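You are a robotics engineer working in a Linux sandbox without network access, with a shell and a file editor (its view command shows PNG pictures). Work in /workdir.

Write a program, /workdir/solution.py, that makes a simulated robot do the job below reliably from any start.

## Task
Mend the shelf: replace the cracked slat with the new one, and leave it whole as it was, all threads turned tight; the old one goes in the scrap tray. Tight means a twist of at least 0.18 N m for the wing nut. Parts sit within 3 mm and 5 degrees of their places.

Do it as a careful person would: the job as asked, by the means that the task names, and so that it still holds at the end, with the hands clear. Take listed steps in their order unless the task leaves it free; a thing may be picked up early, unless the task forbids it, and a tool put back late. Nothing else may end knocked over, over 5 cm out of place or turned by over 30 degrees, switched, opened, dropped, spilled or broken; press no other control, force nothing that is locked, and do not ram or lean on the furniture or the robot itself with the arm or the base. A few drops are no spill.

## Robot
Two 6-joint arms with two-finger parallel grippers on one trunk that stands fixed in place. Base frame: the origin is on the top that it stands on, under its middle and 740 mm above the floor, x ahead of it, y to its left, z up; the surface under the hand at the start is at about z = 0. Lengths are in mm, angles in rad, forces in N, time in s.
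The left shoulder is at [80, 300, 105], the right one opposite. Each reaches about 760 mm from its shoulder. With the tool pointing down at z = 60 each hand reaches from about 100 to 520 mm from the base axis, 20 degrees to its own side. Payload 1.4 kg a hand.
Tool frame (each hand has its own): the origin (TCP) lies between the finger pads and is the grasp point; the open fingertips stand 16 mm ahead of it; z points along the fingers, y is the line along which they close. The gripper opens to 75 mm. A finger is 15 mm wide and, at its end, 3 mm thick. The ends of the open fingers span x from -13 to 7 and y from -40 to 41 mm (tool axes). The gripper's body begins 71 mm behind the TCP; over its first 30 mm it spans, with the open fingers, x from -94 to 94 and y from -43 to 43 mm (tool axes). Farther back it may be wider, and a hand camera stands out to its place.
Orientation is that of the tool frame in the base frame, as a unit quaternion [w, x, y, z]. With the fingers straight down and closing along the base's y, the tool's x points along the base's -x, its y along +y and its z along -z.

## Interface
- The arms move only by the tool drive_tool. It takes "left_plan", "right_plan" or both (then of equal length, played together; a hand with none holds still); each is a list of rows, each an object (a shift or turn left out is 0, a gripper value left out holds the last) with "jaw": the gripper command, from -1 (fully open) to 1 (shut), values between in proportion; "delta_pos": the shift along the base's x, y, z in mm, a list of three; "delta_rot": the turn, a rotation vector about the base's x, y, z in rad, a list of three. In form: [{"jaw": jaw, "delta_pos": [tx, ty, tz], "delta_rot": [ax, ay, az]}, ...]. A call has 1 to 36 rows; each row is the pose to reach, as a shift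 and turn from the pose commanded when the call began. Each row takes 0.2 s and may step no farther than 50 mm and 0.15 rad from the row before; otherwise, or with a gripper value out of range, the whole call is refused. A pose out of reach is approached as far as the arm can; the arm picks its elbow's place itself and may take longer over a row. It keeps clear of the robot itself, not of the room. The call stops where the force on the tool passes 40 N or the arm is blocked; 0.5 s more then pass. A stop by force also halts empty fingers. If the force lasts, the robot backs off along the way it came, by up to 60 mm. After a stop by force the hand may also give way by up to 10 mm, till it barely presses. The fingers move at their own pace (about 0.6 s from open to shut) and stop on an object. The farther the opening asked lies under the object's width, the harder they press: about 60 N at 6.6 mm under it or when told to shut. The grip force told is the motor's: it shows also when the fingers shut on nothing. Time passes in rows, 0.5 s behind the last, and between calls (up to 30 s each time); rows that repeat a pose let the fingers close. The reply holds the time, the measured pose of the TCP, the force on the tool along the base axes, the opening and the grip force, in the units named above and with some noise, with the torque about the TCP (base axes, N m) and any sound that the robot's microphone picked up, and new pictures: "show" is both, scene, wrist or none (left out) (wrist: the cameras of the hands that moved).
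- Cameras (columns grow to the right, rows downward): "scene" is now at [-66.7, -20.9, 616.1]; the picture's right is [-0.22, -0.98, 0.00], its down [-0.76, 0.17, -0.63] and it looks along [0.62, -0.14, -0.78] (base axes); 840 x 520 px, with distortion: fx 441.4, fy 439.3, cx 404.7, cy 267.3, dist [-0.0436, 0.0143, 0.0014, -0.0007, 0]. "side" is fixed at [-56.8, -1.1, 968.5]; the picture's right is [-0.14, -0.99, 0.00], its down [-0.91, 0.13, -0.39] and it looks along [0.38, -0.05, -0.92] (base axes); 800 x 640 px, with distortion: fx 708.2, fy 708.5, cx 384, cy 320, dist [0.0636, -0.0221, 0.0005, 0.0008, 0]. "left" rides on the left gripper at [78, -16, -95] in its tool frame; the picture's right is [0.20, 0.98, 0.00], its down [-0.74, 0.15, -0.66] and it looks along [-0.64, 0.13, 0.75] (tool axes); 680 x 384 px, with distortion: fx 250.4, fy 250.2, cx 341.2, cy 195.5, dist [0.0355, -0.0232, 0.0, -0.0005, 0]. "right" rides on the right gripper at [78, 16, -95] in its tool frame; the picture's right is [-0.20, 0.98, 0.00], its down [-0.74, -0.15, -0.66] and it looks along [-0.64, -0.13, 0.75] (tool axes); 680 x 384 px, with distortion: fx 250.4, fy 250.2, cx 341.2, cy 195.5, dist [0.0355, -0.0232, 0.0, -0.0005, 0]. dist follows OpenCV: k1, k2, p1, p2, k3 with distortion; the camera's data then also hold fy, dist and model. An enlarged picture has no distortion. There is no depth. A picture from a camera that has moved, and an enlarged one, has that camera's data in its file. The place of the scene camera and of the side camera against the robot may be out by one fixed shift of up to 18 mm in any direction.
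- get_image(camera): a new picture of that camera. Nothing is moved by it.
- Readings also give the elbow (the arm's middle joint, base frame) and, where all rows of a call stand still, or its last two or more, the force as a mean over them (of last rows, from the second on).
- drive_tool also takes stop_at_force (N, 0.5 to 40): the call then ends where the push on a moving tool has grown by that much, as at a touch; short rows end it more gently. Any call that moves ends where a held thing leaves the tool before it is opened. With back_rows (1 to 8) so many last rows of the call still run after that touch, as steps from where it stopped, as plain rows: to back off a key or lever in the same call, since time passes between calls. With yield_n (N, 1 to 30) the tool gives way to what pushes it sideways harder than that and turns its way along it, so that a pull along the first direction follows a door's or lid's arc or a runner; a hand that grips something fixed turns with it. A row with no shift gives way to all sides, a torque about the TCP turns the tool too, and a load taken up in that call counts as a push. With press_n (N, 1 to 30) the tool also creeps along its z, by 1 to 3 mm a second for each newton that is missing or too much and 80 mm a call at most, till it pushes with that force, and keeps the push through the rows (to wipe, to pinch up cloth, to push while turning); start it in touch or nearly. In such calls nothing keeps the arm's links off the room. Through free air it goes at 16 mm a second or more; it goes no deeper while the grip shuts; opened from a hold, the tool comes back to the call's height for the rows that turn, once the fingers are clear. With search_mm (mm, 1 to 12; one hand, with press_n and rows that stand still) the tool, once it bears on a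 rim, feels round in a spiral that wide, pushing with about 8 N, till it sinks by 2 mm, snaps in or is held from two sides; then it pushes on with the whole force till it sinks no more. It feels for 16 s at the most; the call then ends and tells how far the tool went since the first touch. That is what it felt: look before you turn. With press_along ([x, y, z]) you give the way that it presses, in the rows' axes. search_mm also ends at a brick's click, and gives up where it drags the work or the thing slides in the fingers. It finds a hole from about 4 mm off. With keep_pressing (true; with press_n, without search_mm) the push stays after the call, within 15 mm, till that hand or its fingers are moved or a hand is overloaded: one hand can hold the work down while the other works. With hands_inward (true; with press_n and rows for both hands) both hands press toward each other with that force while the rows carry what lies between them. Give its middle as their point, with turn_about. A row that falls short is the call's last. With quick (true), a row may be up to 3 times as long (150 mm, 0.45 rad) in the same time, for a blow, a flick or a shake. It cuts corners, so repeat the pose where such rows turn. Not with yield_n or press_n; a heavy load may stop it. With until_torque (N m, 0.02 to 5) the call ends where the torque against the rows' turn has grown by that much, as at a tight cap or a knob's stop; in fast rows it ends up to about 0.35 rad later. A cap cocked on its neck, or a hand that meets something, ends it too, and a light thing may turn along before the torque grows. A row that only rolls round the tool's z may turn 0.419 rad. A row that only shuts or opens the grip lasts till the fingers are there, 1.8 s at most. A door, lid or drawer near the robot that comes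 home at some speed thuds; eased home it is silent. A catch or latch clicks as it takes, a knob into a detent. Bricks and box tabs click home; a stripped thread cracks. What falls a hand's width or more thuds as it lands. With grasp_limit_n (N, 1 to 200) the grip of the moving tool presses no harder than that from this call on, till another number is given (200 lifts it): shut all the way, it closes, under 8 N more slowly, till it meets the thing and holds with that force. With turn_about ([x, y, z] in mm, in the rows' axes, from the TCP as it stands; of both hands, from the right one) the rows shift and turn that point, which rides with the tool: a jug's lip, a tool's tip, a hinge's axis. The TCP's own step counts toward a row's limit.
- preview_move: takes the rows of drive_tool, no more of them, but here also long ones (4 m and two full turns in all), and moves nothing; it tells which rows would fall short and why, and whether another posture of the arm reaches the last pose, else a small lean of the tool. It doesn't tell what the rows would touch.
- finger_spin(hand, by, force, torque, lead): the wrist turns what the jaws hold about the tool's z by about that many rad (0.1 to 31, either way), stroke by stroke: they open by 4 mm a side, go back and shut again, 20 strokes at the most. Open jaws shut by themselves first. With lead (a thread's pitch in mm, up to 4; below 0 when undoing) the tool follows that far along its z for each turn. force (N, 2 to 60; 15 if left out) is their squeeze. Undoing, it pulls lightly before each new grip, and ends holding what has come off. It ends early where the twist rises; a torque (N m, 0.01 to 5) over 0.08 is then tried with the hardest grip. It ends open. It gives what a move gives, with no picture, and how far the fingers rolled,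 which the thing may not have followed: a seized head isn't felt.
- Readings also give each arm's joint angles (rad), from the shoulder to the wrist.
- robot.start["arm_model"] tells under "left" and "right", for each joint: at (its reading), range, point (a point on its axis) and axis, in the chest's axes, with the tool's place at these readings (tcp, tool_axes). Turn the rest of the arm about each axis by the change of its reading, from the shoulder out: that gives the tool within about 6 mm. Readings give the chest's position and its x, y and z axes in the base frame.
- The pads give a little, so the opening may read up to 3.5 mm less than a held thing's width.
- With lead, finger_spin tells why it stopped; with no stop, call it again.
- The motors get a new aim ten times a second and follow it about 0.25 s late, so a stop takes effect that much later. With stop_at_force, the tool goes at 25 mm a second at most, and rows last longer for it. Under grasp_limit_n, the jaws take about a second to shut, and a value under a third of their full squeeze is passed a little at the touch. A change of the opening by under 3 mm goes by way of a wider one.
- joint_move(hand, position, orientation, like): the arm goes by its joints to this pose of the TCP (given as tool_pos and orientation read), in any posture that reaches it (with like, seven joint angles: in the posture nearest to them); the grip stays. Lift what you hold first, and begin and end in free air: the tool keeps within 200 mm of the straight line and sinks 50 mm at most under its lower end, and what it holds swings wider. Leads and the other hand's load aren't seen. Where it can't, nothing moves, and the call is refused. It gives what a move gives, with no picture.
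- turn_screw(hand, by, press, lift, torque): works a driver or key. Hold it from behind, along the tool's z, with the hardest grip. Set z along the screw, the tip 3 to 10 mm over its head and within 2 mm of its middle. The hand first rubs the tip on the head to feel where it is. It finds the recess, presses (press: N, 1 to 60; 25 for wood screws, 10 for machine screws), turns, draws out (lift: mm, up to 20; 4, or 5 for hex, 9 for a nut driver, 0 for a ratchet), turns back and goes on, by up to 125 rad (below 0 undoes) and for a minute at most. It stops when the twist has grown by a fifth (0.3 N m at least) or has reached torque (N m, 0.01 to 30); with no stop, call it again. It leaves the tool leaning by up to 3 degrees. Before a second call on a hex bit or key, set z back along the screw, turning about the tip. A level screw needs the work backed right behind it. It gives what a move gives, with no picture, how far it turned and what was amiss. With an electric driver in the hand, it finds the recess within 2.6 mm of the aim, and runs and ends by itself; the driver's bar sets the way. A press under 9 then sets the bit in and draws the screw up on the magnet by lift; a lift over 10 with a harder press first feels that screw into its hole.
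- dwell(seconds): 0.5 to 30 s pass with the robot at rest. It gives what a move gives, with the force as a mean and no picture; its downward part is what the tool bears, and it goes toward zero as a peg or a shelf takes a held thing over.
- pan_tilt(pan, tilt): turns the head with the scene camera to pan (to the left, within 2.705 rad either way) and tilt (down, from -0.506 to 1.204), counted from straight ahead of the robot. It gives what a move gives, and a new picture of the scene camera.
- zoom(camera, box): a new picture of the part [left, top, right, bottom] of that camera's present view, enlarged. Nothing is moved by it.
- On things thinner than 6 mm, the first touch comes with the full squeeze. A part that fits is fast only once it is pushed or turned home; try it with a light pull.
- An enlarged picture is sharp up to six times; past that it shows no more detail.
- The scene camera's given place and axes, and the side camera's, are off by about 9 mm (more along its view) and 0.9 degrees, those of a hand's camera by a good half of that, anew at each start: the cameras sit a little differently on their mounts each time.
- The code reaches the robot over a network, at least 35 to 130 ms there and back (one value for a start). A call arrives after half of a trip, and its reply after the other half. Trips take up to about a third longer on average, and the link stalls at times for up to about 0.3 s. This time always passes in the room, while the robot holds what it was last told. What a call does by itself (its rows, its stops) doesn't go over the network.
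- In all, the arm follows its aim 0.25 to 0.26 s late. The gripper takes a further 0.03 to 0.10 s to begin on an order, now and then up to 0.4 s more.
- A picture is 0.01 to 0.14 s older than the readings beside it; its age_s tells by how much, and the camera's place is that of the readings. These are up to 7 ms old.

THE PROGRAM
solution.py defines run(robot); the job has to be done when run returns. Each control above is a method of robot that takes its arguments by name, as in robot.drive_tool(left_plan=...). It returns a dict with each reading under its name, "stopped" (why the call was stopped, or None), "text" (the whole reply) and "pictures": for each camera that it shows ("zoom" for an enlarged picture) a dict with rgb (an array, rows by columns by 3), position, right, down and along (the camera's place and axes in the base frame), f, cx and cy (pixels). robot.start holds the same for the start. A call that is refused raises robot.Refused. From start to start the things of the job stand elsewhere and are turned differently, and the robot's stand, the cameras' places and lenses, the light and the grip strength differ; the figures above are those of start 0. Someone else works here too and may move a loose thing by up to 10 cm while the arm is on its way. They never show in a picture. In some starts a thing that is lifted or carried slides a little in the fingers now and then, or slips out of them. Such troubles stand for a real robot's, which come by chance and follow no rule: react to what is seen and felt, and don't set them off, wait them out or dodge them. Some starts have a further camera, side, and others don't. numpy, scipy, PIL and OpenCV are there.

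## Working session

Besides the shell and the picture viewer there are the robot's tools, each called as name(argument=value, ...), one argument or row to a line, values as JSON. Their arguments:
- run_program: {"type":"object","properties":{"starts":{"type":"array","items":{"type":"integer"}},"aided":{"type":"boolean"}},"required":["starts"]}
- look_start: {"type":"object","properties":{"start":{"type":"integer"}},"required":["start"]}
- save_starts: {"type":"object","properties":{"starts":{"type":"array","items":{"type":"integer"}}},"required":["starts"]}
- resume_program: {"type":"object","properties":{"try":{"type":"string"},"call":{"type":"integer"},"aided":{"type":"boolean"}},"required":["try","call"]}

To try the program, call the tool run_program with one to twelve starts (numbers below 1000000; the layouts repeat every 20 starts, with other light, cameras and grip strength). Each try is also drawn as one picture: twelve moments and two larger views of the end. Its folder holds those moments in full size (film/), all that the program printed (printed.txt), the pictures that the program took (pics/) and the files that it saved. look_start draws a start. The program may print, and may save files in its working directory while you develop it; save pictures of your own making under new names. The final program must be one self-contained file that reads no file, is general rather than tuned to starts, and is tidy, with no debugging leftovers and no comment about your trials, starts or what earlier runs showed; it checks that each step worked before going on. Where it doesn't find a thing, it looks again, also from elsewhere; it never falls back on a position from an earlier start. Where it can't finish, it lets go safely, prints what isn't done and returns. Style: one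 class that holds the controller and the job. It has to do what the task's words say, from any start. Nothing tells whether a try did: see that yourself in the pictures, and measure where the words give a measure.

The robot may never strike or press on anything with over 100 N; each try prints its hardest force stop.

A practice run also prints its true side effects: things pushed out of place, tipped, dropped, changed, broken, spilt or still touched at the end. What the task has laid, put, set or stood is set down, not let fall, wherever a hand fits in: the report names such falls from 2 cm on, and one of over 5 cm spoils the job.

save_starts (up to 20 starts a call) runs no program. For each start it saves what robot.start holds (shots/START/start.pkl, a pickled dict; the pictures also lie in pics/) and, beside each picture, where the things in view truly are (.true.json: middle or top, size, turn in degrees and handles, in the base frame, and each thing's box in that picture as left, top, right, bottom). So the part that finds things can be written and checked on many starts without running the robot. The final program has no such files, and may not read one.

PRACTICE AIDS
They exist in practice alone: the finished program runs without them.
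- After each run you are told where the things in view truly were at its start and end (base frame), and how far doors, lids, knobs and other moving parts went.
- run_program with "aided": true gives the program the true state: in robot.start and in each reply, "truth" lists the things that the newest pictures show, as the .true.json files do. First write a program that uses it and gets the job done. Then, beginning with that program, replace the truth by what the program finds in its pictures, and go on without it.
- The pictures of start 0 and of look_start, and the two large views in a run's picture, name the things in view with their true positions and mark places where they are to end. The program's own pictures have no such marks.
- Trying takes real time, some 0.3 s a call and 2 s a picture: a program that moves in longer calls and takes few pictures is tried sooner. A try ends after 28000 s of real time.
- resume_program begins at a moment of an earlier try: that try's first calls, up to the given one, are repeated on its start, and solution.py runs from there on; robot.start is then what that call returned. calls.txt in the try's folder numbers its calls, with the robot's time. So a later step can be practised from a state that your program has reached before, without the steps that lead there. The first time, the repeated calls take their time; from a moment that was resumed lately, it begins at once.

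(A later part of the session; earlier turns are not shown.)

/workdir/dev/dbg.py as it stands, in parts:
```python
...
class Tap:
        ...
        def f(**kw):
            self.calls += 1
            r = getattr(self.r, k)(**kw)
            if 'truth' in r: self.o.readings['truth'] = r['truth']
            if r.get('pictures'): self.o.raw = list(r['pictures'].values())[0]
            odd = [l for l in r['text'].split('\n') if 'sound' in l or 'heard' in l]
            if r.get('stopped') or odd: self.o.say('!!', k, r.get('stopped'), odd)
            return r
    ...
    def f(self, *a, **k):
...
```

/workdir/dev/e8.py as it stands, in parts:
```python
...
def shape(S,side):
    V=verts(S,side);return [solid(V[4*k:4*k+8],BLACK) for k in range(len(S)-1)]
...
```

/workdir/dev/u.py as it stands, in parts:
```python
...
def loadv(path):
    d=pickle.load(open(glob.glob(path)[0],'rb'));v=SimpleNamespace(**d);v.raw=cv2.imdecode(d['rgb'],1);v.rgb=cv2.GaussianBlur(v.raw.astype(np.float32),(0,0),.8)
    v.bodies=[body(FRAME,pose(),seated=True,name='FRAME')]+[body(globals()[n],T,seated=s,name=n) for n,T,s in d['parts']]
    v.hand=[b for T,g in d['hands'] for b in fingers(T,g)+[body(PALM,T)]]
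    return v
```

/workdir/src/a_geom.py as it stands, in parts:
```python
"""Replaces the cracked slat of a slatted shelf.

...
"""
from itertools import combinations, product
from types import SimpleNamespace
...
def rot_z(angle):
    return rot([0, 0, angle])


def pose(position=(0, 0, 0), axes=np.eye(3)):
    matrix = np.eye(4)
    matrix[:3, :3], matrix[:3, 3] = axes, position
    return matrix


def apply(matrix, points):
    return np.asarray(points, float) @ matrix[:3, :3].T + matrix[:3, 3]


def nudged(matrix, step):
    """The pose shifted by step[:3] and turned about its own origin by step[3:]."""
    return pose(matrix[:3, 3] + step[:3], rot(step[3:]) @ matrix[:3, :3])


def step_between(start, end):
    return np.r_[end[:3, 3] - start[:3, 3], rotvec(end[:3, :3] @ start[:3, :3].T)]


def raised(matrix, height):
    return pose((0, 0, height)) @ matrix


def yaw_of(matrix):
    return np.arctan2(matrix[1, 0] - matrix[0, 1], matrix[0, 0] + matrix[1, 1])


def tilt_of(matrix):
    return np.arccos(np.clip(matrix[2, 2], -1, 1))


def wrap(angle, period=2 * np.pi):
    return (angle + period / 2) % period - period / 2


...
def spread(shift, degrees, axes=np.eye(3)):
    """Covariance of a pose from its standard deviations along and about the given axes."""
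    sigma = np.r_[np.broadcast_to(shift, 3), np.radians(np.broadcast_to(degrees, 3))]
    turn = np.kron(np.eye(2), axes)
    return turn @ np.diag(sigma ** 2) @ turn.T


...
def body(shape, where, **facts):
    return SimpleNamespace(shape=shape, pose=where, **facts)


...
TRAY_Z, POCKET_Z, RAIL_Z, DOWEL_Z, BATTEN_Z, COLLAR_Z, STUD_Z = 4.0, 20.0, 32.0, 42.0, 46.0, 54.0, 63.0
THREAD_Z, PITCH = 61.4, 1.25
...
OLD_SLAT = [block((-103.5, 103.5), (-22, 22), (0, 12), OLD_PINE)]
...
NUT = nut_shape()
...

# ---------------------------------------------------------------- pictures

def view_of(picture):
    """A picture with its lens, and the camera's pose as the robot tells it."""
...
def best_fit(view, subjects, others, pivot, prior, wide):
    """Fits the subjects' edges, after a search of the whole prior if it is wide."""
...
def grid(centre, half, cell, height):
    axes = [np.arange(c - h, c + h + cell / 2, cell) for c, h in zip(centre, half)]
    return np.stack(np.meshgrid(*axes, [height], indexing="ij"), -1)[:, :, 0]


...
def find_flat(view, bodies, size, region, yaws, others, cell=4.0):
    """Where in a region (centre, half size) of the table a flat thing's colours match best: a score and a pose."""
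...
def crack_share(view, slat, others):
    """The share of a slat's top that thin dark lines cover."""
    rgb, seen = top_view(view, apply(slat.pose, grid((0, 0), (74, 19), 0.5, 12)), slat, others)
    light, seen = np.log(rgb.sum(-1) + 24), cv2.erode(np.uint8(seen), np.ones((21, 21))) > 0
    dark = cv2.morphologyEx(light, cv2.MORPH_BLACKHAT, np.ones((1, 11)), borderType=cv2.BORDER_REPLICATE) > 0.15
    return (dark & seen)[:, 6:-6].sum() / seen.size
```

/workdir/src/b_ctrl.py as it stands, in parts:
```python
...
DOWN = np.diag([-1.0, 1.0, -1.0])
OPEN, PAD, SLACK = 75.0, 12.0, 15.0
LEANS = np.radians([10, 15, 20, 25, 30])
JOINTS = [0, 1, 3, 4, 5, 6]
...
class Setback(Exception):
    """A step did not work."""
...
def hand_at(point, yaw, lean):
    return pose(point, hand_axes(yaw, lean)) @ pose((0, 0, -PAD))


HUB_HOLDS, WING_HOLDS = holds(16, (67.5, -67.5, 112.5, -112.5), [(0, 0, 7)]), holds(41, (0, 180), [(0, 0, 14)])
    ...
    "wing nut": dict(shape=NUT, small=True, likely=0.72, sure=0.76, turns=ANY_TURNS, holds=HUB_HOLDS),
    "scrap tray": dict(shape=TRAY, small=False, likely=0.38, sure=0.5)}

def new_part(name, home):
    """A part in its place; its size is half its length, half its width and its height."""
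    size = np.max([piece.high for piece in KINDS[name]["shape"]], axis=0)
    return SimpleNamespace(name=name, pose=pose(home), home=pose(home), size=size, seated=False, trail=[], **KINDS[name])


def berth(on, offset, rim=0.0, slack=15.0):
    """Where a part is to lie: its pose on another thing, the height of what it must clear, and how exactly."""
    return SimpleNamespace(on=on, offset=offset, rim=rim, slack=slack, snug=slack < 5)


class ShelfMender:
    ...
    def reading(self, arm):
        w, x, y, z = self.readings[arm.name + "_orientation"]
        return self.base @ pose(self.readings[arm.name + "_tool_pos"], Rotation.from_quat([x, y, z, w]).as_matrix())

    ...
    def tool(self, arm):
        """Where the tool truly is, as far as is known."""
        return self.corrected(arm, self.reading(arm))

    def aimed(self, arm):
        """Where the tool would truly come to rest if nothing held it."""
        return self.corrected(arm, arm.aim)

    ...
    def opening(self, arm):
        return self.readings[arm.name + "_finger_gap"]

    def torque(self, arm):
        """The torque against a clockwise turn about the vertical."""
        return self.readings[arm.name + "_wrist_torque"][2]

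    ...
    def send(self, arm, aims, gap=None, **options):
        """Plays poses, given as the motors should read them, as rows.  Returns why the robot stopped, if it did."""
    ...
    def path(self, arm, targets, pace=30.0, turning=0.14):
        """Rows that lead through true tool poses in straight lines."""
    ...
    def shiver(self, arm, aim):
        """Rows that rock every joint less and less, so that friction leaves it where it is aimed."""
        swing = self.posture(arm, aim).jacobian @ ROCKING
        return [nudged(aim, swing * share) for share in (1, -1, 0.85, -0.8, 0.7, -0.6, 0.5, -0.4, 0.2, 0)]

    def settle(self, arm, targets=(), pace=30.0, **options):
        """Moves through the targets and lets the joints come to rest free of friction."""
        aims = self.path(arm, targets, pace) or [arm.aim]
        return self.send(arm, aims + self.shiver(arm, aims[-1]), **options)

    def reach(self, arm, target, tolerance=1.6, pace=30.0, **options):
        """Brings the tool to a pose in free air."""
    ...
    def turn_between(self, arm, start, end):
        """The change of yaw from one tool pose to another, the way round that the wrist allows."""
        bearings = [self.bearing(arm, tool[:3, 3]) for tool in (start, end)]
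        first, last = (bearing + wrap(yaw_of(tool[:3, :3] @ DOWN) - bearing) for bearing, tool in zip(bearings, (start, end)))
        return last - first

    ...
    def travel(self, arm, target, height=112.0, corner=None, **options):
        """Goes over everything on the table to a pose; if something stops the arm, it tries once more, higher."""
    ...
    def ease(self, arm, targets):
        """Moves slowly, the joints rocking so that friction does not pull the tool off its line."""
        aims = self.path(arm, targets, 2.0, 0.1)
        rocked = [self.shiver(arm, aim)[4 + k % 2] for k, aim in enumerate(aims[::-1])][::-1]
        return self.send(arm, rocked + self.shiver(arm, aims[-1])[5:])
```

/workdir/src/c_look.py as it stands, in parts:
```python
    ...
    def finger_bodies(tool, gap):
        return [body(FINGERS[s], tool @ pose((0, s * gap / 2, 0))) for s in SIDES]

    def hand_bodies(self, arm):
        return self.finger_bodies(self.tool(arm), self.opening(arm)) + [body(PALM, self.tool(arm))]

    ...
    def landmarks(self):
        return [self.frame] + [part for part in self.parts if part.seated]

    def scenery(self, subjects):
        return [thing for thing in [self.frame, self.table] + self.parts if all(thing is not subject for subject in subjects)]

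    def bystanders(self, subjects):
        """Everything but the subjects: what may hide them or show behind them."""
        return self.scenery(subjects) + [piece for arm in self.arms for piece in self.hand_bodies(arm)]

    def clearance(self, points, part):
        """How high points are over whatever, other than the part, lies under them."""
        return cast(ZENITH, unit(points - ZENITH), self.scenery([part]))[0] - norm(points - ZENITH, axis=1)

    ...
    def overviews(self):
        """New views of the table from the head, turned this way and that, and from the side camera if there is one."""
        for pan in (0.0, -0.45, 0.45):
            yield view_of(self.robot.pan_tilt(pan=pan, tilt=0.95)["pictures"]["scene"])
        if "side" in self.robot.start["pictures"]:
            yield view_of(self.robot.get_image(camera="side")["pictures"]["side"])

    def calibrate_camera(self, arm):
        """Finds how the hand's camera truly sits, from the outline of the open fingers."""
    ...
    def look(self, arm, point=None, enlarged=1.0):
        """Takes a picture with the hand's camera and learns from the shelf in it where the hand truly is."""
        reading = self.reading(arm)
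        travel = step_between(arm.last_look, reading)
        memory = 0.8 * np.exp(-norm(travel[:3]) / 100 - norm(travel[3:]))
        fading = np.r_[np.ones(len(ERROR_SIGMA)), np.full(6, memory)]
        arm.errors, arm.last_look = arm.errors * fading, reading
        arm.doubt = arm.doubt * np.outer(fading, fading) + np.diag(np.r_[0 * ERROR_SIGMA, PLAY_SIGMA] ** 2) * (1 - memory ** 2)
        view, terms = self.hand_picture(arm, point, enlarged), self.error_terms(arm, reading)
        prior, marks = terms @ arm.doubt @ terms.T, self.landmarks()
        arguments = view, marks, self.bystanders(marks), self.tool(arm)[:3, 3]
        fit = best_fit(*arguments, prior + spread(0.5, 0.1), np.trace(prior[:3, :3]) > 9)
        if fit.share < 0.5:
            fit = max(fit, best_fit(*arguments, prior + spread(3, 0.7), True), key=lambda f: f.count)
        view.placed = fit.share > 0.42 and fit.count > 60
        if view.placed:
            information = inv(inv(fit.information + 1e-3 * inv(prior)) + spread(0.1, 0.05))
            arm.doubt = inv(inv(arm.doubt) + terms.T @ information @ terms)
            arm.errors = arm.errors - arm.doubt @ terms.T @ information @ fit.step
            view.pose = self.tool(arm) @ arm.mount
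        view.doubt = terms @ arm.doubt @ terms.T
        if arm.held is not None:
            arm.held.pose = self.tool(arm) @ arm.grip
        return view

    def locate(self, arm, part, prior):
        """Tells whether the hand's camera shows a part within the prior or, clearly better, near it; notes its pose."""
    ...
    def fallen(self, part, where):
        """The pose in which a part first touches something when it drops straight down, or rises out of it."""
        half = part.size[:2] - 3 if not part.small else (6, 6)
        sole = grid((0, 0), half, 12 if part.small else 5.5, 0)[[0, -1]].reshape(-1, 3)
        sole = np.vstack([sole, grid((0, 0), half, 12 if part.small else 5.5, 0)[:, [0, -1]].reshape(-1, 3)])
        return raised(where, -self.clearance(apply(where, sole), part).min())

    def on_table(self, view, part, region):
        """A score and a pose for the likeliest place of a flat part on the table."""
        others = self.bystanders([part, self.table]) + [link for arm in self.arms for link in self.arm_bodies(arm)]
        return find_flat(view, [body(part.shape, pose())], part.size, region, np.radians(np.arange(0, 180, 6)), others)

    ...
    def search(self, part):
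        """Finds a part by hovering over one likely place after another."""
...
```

```bash
cd /workdir && python3 - <<'EOF'
p='/workdir/src/c_look.py'; s=open(p).read()
i=s.index('        half = part.size[:2] - 3 if'); j=s.index('    def on_table')
s=s[:i]+'''        outline = part.shape[0].points[::3] * (1 - np.array([3, 3, 0]) / part.size)
        return raised(where, -self.clearance(apply(where, outline), part).min())

'''+s[j:]
open(p,'w').write(s)
EOF
cat > src/d_handle.py <<'EOF'

    # ------------------------------------------------------------ choosing arms, grips and places

    @staticmethod
    def carry_height(part):
        return STUD_Z + (8 if part.small else 19)

    def leeway(self, arm, part, where, hand):
        """The arm's least room when it holds a part, with the hand placed so on it, at a pose and above it."""
        idle = next(other for other in self.arms if other is not arm)
        if norm(where[:2, 3] - idle.rest[:2, 3]) < 220 or norm(where[:2, 3] - apply(self.base, idle.foot)[:2]) < 220:
            return -1.0
        above = raised(where, self.carry_height(part) - where[2, 3])
        return min(self.room(arm, level @ hand) for level in (above, where))

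    def handiest(self, arm, part, goal, hand):
        """The cost and pose of the best way round to lay a part, held so, at a goal."""
        options = [(np.inf, goal)]
        for turn in part.turns:
            end = goal @ pose(axes=rot_z(turn))
            room = self.leeway(arm, part, end, hand)
            if room > LEAST_ROOM:
                options.append((0.25 * (turn != 0) - 0.1 * room, end))
                if turn == 0:
                    break
        return min(options, key=lambda option: option[0])

    def plan_move(self, part, start, goal, arms=None, leans=LEANS):
        """The handiest arm and grip that take a part from one pose to another, or None."""
        plans = []
        for arm, hold in product(arms or self.arms, part.holds):
            for lean in leans:
                hand = hand_at(hold.point, hold.yaw, lean)
                room = self.leeway(arm, part, start, hand)
                cost = self.handiest(arm, part, goal, hand)[0] if room > LEAST_ROOM else np.inf
                if cost < np.inf:
                    fingers = self.finger_bodies(start @ hand, hold.width + SLACK)
                    tips = np.vstack([apply(f.pose, piece.points[::3]) for f in fingers for piece in f.shape[:3]])
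                    cost += 0.05 * (self.clearance(tips, part) < -2.5).sum() + 0.003 * norm(hold.point[:2])
                    cost += lean + 0.2 * (arm is not self.working) - 0.2 * room
                    plans.append(SimpleNamespace(cost=cost, arm=arm, hand=hand, hold=hold))
                    break
        return min(plans, key=lambda plan: plan.cost, default=None)

    def is_free(self, part, where):
        """Whether a part can lie at a pose with room for the fingers round it."""
        sole = apply(where, grid((0, 0), part.size[:2] + 13, 5, 0).reshape(-1, 3))
        posts = apply(self.base, [(0, 0, 0)] + [arm.foot for arm in self.arms])
        return self.clearance(sole, part).min() > -4 and norm(sole[:, None, :2] - posts[:, :2], axis=2).min() > 65

    def free_spots(self, part, near):
        """Free poses for a part on the table, the nearest first."""
        spots = [pose((x, y, 0), rot_z(yaw)) for x in range(-220, -59, 40) for y in range(-350, 351, 50) for yaw in (0, np.pi / 2)]
        return (spot for spot in sorted(spots, key=lambda s: norm(s[:2, 3] - near[:2])) if self.is_free(part, spot))

    def relay(self, part, goal):
        """A place on the table where one arm can leave a part for the other."""
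        for spot in self.free_spots(part, (part.pose[:3, 3] + goal[:3, 3]) / 2):
            if self.plan_move(part, part.pose, spot, leans=LEANS[:3]) and self.plan_move(part, spot, goal):
                return berth(self.table, spot)
        raise Setback(f"the {part.name} is out of reach")

    def withdraw(self, but=None):
        """Takes the arms to their places of rest beside the shelf."""
        for arm in self.arms:
            if arm is not but and norm(step_between(self.tool(arm), arm.rest)[:3]) > 50:
                self.travel(arm, arm.rest, gap=OPEN)

    def engage(self, arm):
        """Gives the shelf over to one arm."""
        self.withdraw(but=arm)
        self.working = arm
        if not arm.ready:
            self.prepare(arm)

    def prepare(self, arm):
        """Learns where a hand and its camera truly are, from its fingers and from views of the shelf."""
        side, calibrated, arm.views = np.sign(arm.foot[1]), self.calibrate_camera(arm), []
        for x, y, z, yaw in STATIONS:
            self.travel(arm, hand_at((x, y * side, z), np.radians(yaw * side), LEANS[0]), gap=OPEN)
            calibrated = calibrated or self.calibrate_camera(arm)
            if calibrated:
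                arm.views += [view for view in [self.look(arm)] if view.placed]
            if len(arm.views) == 3:
                arm.ready = True
                return
        raise Setback(f"the {arm.name} hand's camera does not show the shelf")

    # ------------------------------------------------------------ handling parts

    def grasp(self, arm, part, width):
        """Shuts the fingers on a part and notes how it lies in the hand: the pads centre it between them."""
        self.send(arm, [arm.aim] * 2, gap=0)
        if abs(self.opening(arm) + 1 - width) > 3.5:
            raise Setback(f"the fingers missed the {part.name}")
        arm.held, arm.grip, arm.width = part, inv(self.tool(arm)) @ part.pose, self.opening(arm)
        if not part.small:
            arm.grip[:3, :3] = rot_z(-wrap(yaw_of(arm.grip[:3, :3] @ DOWN), np.pi / 2)) @ arm.grip[:3, :3]
        arm.grip[1, 3] = 0
        part.seated = False

    def let_go(self, arm):
        """Opens the fingers a little and rises clear."""
        arm.held = None
        self.send(arm, [arm.aim] * 2, gap=max(arm.gap, min(self.opening(arm) + SLACK, OPEN)) if arm.gap == 0 else arm.gap)
        self.settle(arm, [raised(self.aimed(arm), 25)], pace=8)

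    def lifts(self, arm, height):
        """Pulls gently, and tells whether the held part rose from the shelf.  If not, the pull is taken back."""
        start, errors, doubt = self.tool(arm), arm.errors, arm.doubt
        self.ease(arm, [raised(start, height)])
        if self.tool(arm)[2, 3] > start[2, 3] + 0.37 * height:
            self.look(arm)
        if self.tool(arm)[2, 3] > start[2, 3] + 0.37 * height:
            return True
        arm.errors, arm.doubt = errors, doubt
        self.ease(arm, [start])
        return False

    def hoist(self, arm):
        rise = self.carry_height(arm.held) - arm.held.pose[2, 3]
        self.send(arm, self.path(arm, [raised(self.aimed(arm), max(rise, 0))], 6))

    def pick(self, part, plan):
        arm = plan.arm
        self.engage(arm)
        self.travel(arm, raised(part.pose @ plan.hand, 45), gap=plan.hold.width + SLACK)
        play = 1.0 if part.seated else 2.0
        if not self.locate(arm, part, spread((play, play, 0.3), (0.2, 0.2, play))):
            raise Setback(f"the {part.name} is not where it was")
        self.reach(arm, raised(part.pose @ plan.hand, 14), 2.5)
        self.ease(arm, [part.pose @ plan.hand])
        if not self.locate(arm, part, spread((1, 1, 0.2), (0.2, 0.2, 1))):
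            raise Setback(f"the {part.name} is not where it was")
        if norm(step_between(self.tool(arm), part.pose @ plan.hand)[:3]) > 1.6:
            self.reach(arm, part.pose @ plan.hand)
        self.grasp(arm, part, plan.hold.width)
        if not self.lifts(arm, 14):
            arm.held = None
            raise Setback(f"the {part.name} sticks")
        self.hoist(arm)

    def see_grip(self, arm):
        """Finds how the held part now lies in the hand."""
        self.locate(arm, arm.held, spread((1.0, 0.2, 0.6), (0.4, 1.2, 0.4), self.tool(arm)[:3, :3]))
        arm.grip = inv(self.tool(arm)) @ arm.held.pose

    def jiggle(self, arm, where, size):
        """Rubs the held part round a pose, so that it slips over a rim that it rests on."""
        turn = 0 if arm.held.small else 0.008
        phases = np.linspace(0, 4 * np.pi, 25)[1:]
        steps = [size * np.sin(a / 4) ** 0.5 * np.array([np.cos(a), np.sin(a), 0, 0, 0, turn * np.sin(2.5 * a)]) for a in phases]
        aims = self.path(arm, [nudged(where, step) @ inv(arm.grip) for step in steps])
        self.send(arm, aims + self.shiver(arm, aims[-1])[3:])

    def drift(self, arm, goal):
        """The level shift and turn that would bring the held part over the goal."""
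        self.see_grip(arm)
        return step_between(arm.held.pose, goal) * (1, 1, 0, 0, 0, 1)

    def lower(self, arm, goal, snug):
        """Lowers the held part to the goal; into a snug place it is steered and jiggled where it catches."""
        part, bias, sizes = arm.held, np.zeros(6), [9, 7, 5, 8, 6, 4, 6, 4, 3] if snug else []
        most = np.array([5, 5, 0, 0, 0, 0.03])
        while True:
            wanted = max(part.pose[2, 3] - goal[2, 3] - 9, -5)
            self.ease(arm, [nudged(raised(goal, wanted), bias) @ inv(arm.grip)])
            height = part.pose[2, 3] - goal[2, 3]
            if height < 1.5 or (wanted == -5 and height < (4.5 if snug else 8)):
                return
            if height < wanted + 5:
                bias = np.zeros(6)
            elif sizes:
                bias = np.clip(bias + 0.8 * self.drift(arm, goal), -most, most)
                self.jiggle(arm, nudged(raised(goal, height - 6), bias), sizes.pop())
            else:
                raise Setback(f"the {part.name} does not go down")

    def bring_over(self, arm, goal, height):
        """Carries the held part to a little over a height above the goal."""
        part = arm.held
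        ends = sorted([part.pose[:2, 3], goal[:2, 3]], key=lambda end: abs(end[1]))
        corner = (ends[0][0], ends[1][1]) if part.small else None
        target = raised(goal, height + 6 - goal[2, 3]) @ inv(arm.grip)
        self.travel(arm, target, self.carry_height(part) + inv(arm.grip)[2, 3], corner)

    def line_up(self, arm, goal, height):
        self.see_grip(arm)
        self.reach(arm, raised(goal, height - goal[2, 3]) @ inv(arm.grip), 1.2)

    def place(self, arm, place):
        """Lays the held part in a place and lets it go."""
        part, hand = arm.held, inv(arm.grip)
        cost, goal = self.handiest(arm, part, place.on.pose @ place.offset, hand)
        height = max(place.rim, goal[2, 3]) + 4
        self.bring_over(arm, goal, height)
        if place.on is self.tray:
            offset = inv(self.tray.pose) @ goal
            if not self.locate(arm, self.tray, spread((2, 2, 0.3), (0.2, 0.2, 1))):
                raise Setback("the scrap tray is not where it was")
            goal = self.tray.pose @ offset
        self.line_up(arm, goal, height)
        self.lower(arm, goal, place.snug)
        self.let_go(arm)
        if not self.locate(arm, part, spread((1.5, 1.5, 0.6), (0.4, 0.4, 1.5))):
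            raise Setback(f"the {part.name} is not where it was laid")

    def empty_hand(self):
        """Lays down what the working hand still holds, on the nearest free spot, and rises clear."""
        arm, part = self.working, self.working.held
        try:
            if part is not None and self.lifts(arm, 12):
                self.hoist(arm)
                for spot in self.free_spots(part, part.pose[:3, 3]):
                    if self.handiest(arm, part, spot, inv(arm.grip))[0] < np.inf:
                        return self.place(arm, berth(self.table, spot))
        except Setback as setback:
            print(f"While freeing the hand: {setback}.")
        return self.let_go(arm)

    @staticmethod
    def lies_in(part, place):
        miss = inv(place.on.pose @ place.offset) @ part.pose
        turn = 0 if part.small else abs(wrap(yaw_of(miss), np.pi))
        level = abs(miss[2, 3]) < (2.5 if place.snug else 8) and tilt_of(miss) * max(part.size) < (3.5 if place.snug else 8)
        return level and tilt_of(miss) < 0.09 and norm(miss[:2, 3]) < place.slack and turn * max(part.size) < place.slack + 1

    def bring(self, part, place):
        """Moves a part to a place; whenever that goes wrong, it finds the part and grips it anew."""
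        for _ in range(ATTEMPTS):
            try:
                stage, goal = place, place.on.pose @ place.offset
                if self.working.held is None:
                    plan = self.plan_move(part, part.pose, goal)
                    if plan is None:
                        stage = self.relay(part, goal)
                        plan = self.plan_move(part, part.pose, stage.offset)
                    self.pick(part, plan)
                self.place(self.working, stage)
            except Setback as setback:
                print(f"Looking again: {setback}.")
                self.empty_hand()
                self.search(part)
                if place.on is self.tray:
                    self.search(self.tray)
            if self.lies_in(part, place):
                return
        raise Setback(f"the {part.name} does not get to its place")
EOF
cat > src/e_nut.py <<'EOF'

    # ------------------------------------------------------------ turning the wing nuts

    def plan_turning(self, nut):
        """The arm, lean and range of the hand's yaw for work on a nut on its stud."""
        yaws, plans = np.radians(np.arange(-115, 116, 5)), []
        for arm, lean in product(self.arms, LEANS):
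            points = [apply(nut.home, (0, 0, z)) for z in (6, 28)]
            usable = [yaw for yaw in yaws if all(self.room(arm, hand_at(point, yaw, lean)) > LEAST_ROOM for point in points)]
            if len(usable) > 12:
                span = usable[-1] - usable[0]
                cost = lean + 0.1 * (arm is not self.working) + 3 * max(0, 1.9 - span) - 0.1 * span
                plans.append(SimpleNamespace(cost=cost, arm=arm, lean=lean, middle=usable[0] + span / 2, span=span))
        if not plans:
            raise Setback("a wing nut is out of reach")
        return min(plans, key=lambda plan: plan.cost)

    def see_nut(self, arm, nut):
        """Tells whether a nut sits squarely on its stud; notes how high, and how its wings stand."""
        view, others = self.look(arm, apply(nut.pose, (0, 0, 8)), 2.2), self.bystanders([nut])
        prior = spread((0.4, 0.4, 0.8), (0.3, 0.3, 8))
        for rise, turn in product((0, -2.5, 2.5), np.radians([0, 20, -20, 40, -40, 60, -60, 80, -80])):
            guess = pose((*nut.home[:2, 3], nut.pose[2, 3] + rise), rot_z(yaw_of(nut.pose) + turn))
            fit = best_fit(view, [body(NUT, guess)], others, guess[:3, 3], prior, False)
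            if fit.share > nut.likely:
                nut.pose = nudged(guess, fit.step)
                return True
        return False

    def on_stud(self, nut, plan):
        """Looks from above whether a nut is on its stud; if it is not, finds where it is."""
        self.engage(plan.arm)
        for yaw in plan.middle + plan.span * np.array([0, 0.35, -0.35]):
            self.travel(plan.arm, hand_at(apply(nut.home, (0, 0, 40)), yaw, plan.lean), gap=WING_GAP)
            if self.see_nut(plan.arm, nut):
                return True
        self.search(nut)
        return False

    @staticmethod
    def screwing(nut, tool, angle, pitch=PITCH):
        """Tool poses that turn about the nut's axis and follow its thread."""
        axis, angles = pose(nut.pose[:3, 3]), np.linspace(0, angle, int(abs(angle) / 0.13) + 2)[1:]
        return [axis @ pose((0, 0, pitch * a / (2 * np.pi)), rot_z(a)) @ inv(axis) @ tool for a in angles]

    def grip_on_stud(self, nut, plan, way):
        """Grips a nut, by its hub or its wings, for the longest stroke that way.  Returns that stroke."""
        arm, first = plan.arm, plan.middle - way * plan.span / 2

        def lost(hold):
            return (way * (yaw_of(nut.pose) + hold.yaw - first) + 0.1) % (2 * np.pi) - 0.1

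        def best():
            hold = min(HUB_HOLDS + WING_HOLDS, key=lost)
            return hold, hand_at(nut.pose[:3, 3] + hold.point, first + way * max(lost(hold), 0), plan.lean)

        hold, start = best()
        for _ in range(3):
            self.settle(arm, self.screwing(nut, self.aimed(arm), self.turn_between(arm, self.aimed(arm), start), 0) + [start])
            arm.aim = self.reading(arm)
            if not self.see_nut(arm, nut):
                raise Setback("the wing nut does not show on its stud")
            hold, start = best()
            if norm(step_between(self.tool(arm), start) * (1, 1, 1, 20, 20, 20)) < 3:
                break
        self.grasp(arm, nut, hold.width)
        return way * (plan.span - max(lost(hold), 0))

    def twist(self, arm, angle, **options):
        return self.send(arm, self.path(arm, self.screwing(arm.held, self.tool(arm), angle)), **options)

    def release_nut(self, arm):
        arm.held = None
        self.send(arm, [arm.aim] * 2, gap=WING_GAP)

    def work_nut(self, nut, plan, way, turn):
        """Grips a nut and turns it, stroke after stroke.  Tells whether a turn ended the work, or the nut left its stud."""
        for _ in range(ATTEMPTS):
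            if not self.on_stud(nut, plan):
                return False
            try:
                for _ in range(45):
                    if turn(self.grip_on_stud(nut, plan, way)):
                        return True
                    self.release_nut(plan.arm)
                break
            except Setback as setback:
                print(f"Looking again: {setback}.")
                self.release_nut(plan.arm)
        raise Setback("a wing nut does not turn as it should")

    def unscrew(self, nut, plan):
        """Turns a nut until it comes off, as a rule in the hand."""
        strokes = []

        def turn(stroke):
            self.twist(plan.arm, stroke)
            strokes.append(stroke)
            height = max(nut.pose[2, 3], COLLAR_Z + PITCH * sum(strokes) / (2 * np.pi))
            return height > THREAD_Z - 0.3 and self.lifts(plan.arm, 9)

        self.work_nut(nut, plan, 1, turn)

    def start_nut(self, nut, plan):
        """Sets a nut on its stud and turns it under a light push until the thread holds it."""
        arm, grip = plan.arm, self.plan_move(nut, nut.pose, nut.pose, [plan.arm], [plan.lean])
        if grip is None:
            raise Setback("the wing nut lies out of this hand's reach")
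        self.pick(nut, grip)
        goal = pose((*nut.home[:2, 3], THREAD_Z), rot_z(plan.middle + plan.span / 2 - grip.hold.yaw))
        for size in (4, 5, 6, 7):
            self.bring_over(arm, goal, STUD_Z + 3)
            self.line_up(arm, goal, STUD_Z + 3)
            self.ease(arm, [raised(goal, -5) @ inv(arm.grip)])
            self.jiggle(arm, nudged(raised(goal, -5), 0.8 * self.drift(arm, goal)), size)
            self.ease(arm, self.screwing(nut, raised(self.tool(arm), -5), -plan.span))
            if not self.lifts(arm, 9):
                return self.release_nut(arm)
        raise Setback("the wing nut does not take the thread")

    def tighten(self, nut, plan):
        """Runs a nut down, then turns it by small steps until the twist is well over what is asked."""
        arm, running, stops = plan.arm, [0.1], []

        def turn(stroke):
            if stops and stops[-1] < COLLAR_Z + 1.8:
                return self.draw_tight(arm, stroke, np.median(running) + 2 * TIGHT)
            if self.twist(arm, stroke, until_torque=0.25):
                stops.append(nut.pose[2, 3])
            else:
                running.append(self.torque(arm))
            return len(stops) > 4

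        if not self.work_nut(nut, plan, -1, turn):
            raise Setback("the wing nut came off its stud")
        self.release_nut(arm)
        if not self.on_stud(nut, plan) or nut.pose[2, 3] > COLLAR_Z + 1.8 or len(stops) > 4:
            raise Setback("the wing nut binds before it is down")

    def draw_tight(self, arm, stroke, torque):
        """Tells whether the held nut withstood that torque within the stroke."""
        for _ in range(int(abs(stroke) / 0.05)):
            self.send(arm, self.path(arm, self.screwing(arm.held, self.aimed(arm), -0.05)) * 3)
            if self.torque(arm) > torque:
                self.send(arm, self.path(arm, [self.tool(arm)]))
                return True
        return False
EOF
cat > src/f_job.py <<'EOF'

    # ------------------------------------------------------------ the job

    def find_shelf(self):
        """Finds the shelf in an overview, and from then on reckons in its frame."""
        marks = self.landmarks()
        for view in chain([view_of(self.robot.start["pictures"]["scene"])], self.overviews()):
            score, guess = find_flat(view, marks, (135, 185, 36), ((380, 0), (300, 500)), np.radians(np.arange(-30, 31, 5)), [])
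            moved = [body(mark.shape, guess @ mark.pose) for mark in marks]
            fit = best_fit(view, moved, [], guess[:3, 3], spread(12, 2), True)
            if score > 0.5 and fit.share > 0.35:
                break
        else:
            raise Setback("the shelf is not to be found")
        shelf = nudged(guess, fit.step)
        self.head, self.base = inv(shelf), inv(pose(shelf[:3, 3] * (1, 1, 0), rot_z(yaw_of(shelf))))
        for arm in self.arms:
            arm.aim = arm.last_look = self.reading(arm)
            foot, side = apply(self.base, arm.foot), np.sign(arm.foot[1])
            bearing = side * np.arcsin(np.clip((390 - side * foot[1]) / 280, 0, 0.9))
            arm.rest = hand_at(foot * (1, 1, 0) + rot_z(bearing) @ (280, 0, 125), bearing, 0.15)

    def find_cracked_slat(self):
        """Finds the slat with a crack in the views of one hand or, failing that, of both."""
        shares = np.zeros(len(self.slats))
        for arm in sorted(self.arms, key=lambda a: norm(apply(self.base, a.foot))):
            self.engage(arm)
            for view in arm.views:
                shares += [crack_share(view, slat, self.scenery([slat]) + view.hand) for slat in self.slats]
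            second, first = np.sort(shares)[-2:]
            if first > 0.01 + 2 * second:
                self.old_slat = self.slats[shares.argmax()]
                self.old_slat.shape, self.old_slat.name = OLD_SLAT, "cracked slat"
                return
        raise Setback("no slat shows a crack")

    def find_loose(self, name, home):
        part = new_part(name, home)
        self.search(part)
        self.parts.append(part)
        return part

    def survey(self):
        self.find_shelf()
        self.withdraw()
        self.find_cracked_slat()
        self.new_slat = self.find_loose("slat", self.old_slat.home[:3, 3])
        self.tray = self.find_loose("scrap tray", (0, 0, 0))

    def set_aside(self, part):
        """Lays a part down at its own spot or, if something is in the way there, at the nearest free one."""
        spots = chain([part.aside] if self.is_free(part, part.aside) else [], self.free_spots(part, part.aside[:3, 3]))
        for spot in spots:
            if self.working.held is part or self.plan_move(part, spot, part.home):
                return self.bring(part, berth(self.table, spot))
        raise Setback(f"there is no room for the {part.name}")

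    def take_apart(self):
        """Takes off the nuts, collars and battens, and lays them on the sound slats and in front of the shelf."""
        lanes = [slat.home[1, 3] for slat in self.slats if slat is not self.old_slat]
        for nut, collar, x in zip(self.nuts, self.collars, (-48, 20)):
            nut.aside, collar.aside = pose((x, lanes[1], RAIL_Z)), pose((x, lanes[2], RAIL_Z))
        self.battens[0].aside = pose((-162, 0, 0))
        self.battens[1].aside = pose((-20, lanes[0], RAIL_Z), rot_z(np.pi / 2))
        for nut in self.nuts:
            nut.plan = self.plan_turning(nut)
            self.unscrew(nut, nut.plan)
            self.set_aside(nut)
        for part in self.collars + self.battens:
            self.set_aside(part)

    def scrap_old_slat(self):
        self.bring(self.old_slat, berth(self.tray, pose((0, 0, TRAY_Z)), rim=self.tray.size[2] + 6, slack=25))

    def seat(self, part, rim):
        self.bring(part, berth(self.frame, part.home, rim, slack=2.8))
        part.seated = True

    def put_in_new_slat(self):
        self.seat(self.new_slat, RAIL_Z)

    def put_back_battens_and_collars(self):
        for part in self.battens[::-1] + self.collars[::-1]:
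            self.seat(part, STUD_Z)

    def fasten(self, nut):
        """Screws a nut on tight; whenever that goes wrong, it is taken off and laid aside for a new start."""
        for _ in range(4):
            try:
                self.start_nut(nut, nut.plan)
                return self.tighten(nut, nut.plan)
            except Setback as setback:
                print(f"Starting again: {setback}.")
                self.empty_hand()
                self.unscrew(nut, nut.plan)
                self.set_aside(nut)
        raise Setback("a wing nut does not go on")

    def fasten_nuts(self):
        for nut in self.nuts[::-1]:
            self.fasten(nut)

    def mend(self):
        steps = [("finding the things", self.survey),
                 ("taking off the wing nuts, collars and battens", self.take_apart),
                 ("laying the cracked slat in the scrap tray", self.scrap_old_slat),
                 ("putting in the new slat", self.put_in_new_slat),
                 ("putting back the battens and collars", self.put_back_battens_and_collars),
                 ("tightening the wing nuts", self.fasten_nuts),
                 ("taking the hands clear", self.withdraw)]
        try:
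            while steps:
                steps[0][1]()
                del steps[0]
            print("The shelf is mended.")
        except (Setback, self.robot.Refused) as reason:
            print(f"Stopped: {reason}.  Not done: {'; '.join(name for name, _ in steps)}.")
            self.stand_down()

    def stand_down(self):
        try:
            self.empty_hand()
            self.withdraw()
        except (Setback, self.robot.Refused) as reason:
            print(f"The hands are not clear: {reason}.")


def run(robot):
    ShelfMender(robot).mend()
EOF
python3 - <<'EOF'
p='/workdir/src/b_ctrl.py'; s=open(p).read()
s=s.replace("OPEN, PAD, SLACK = 75.0, 12.0, 15.0\n","""OPEN, WING_GAP, SLACK, PAD = 75.0, 58.0, 15.0, 12.0
TIGHT, ATTEMPTS, LEAST_ROOM = 0.18, 6, 0.07
STATIONS = [(-60, 60, 135, -30), (0, 40, 115, -95), (-60, 0, 105, 10), (-40, 130, 135, -60), (-100, 30, 125, -10), (0, -30, 115, -70)]
""")
open(p,'w').write(s)
p='/workdir/src/a_geom.py'; s=open(p).read()
s=s.replace("from itertools import combinations, product","from itertools import chain, combinations, product")
open(p,'w').write(s)
p='/workdir/src/c_look.py'; s=open(p).read()
s=s.replace("        view.doubt = terms @ arm.doubt @ terms.T\n","        view.doubt, view.hand = terms @ arm.doubt @ terms.T, self.hand_bodies(arm)\n")
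open(p,'w').write(s)
EOF
dev/build.sh dev/empty.py 2>/dev/null; touch dev/empty.py; cat src/[a-z]_*.py > core.py; python3 -m py_compile core.py; cat > dev/e17.py <<'EOF'
from u import *
for run in sorted(glob.glob('runs/00[67]*')):
    sh=np.zeros(4)
    for n in (2,3,4):
        v=loadv(f'{run}/v{n:03d}*')
        sl=v.bodies[1:5]
        r=np.array([crack_share(v,s,[b for b in v.bodies if b is not s]+v.hand) for s in sl]); sh+=r
        print('  ',r*100,end='')
    print(run,sh*100)
EOF
python3 dev/e17.py
```

```text
   [0.   4.53 0.   0.  ]   [0.   5.66 0.   0.  ]   [0.   5.83 0.   0.  ]runs/006_start0 [ 0.   16.03  0.    0.  ]
   [0.  7.6 0.  0. ]   [0.   7.38 0.   0.  ]   [0.   7.43 0.   0.  ]runs/006_start11 [ 0.   22.41  0.    0.  ]
   [0.   7.68 0.   0.  ]   [0.   7.51 0.   0.  ]   [0.   7.42 0.   0.  ]runs/006_start3 [ 0.   22.62  0.    0.  ]
   [0.   4.57 0.   0.  ]   [0.  5.7 0.  0. ]   [0.   5.84 0.   0.  ]runs/007_start0 [ 0.   16.11  0.    0.  ]
   [0.   5.75 0.   0.  ]   [0.  6.1 0.  0. ]   [0.   6.05 0.   0.  ]runs/007_start10 [ 0.  17.9  0.   0. ]
   [0.   7.53 0.   0.  ]   [0.   7.49 0.   0.  ]   [0.   7.55 0.   0.  ]runs/007_start11 [ 0.   22.58  0.    0.  ]
   [0.   7.42 0.   0.  ]   [0.   7.13 0.   0.  ]   [0.   7.22 0.   0.  ]runs/007_start2 [ 0.   21.77  0.    0.  ]
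   [0.   5.96 0.   0.  ]   [0.   4.87 0.   0.  ]   [0.   4.18 0.   0.  ]runs/007_start4 [ 0. 15.  0.  0.]
   [0.   5.98 0.   0.  ]   [0.   5.67 0.   0.  ]   [0.   5.72 0.   0.  ]runs/007_start7 [ 0.   17.37  0.    0.  ]
```

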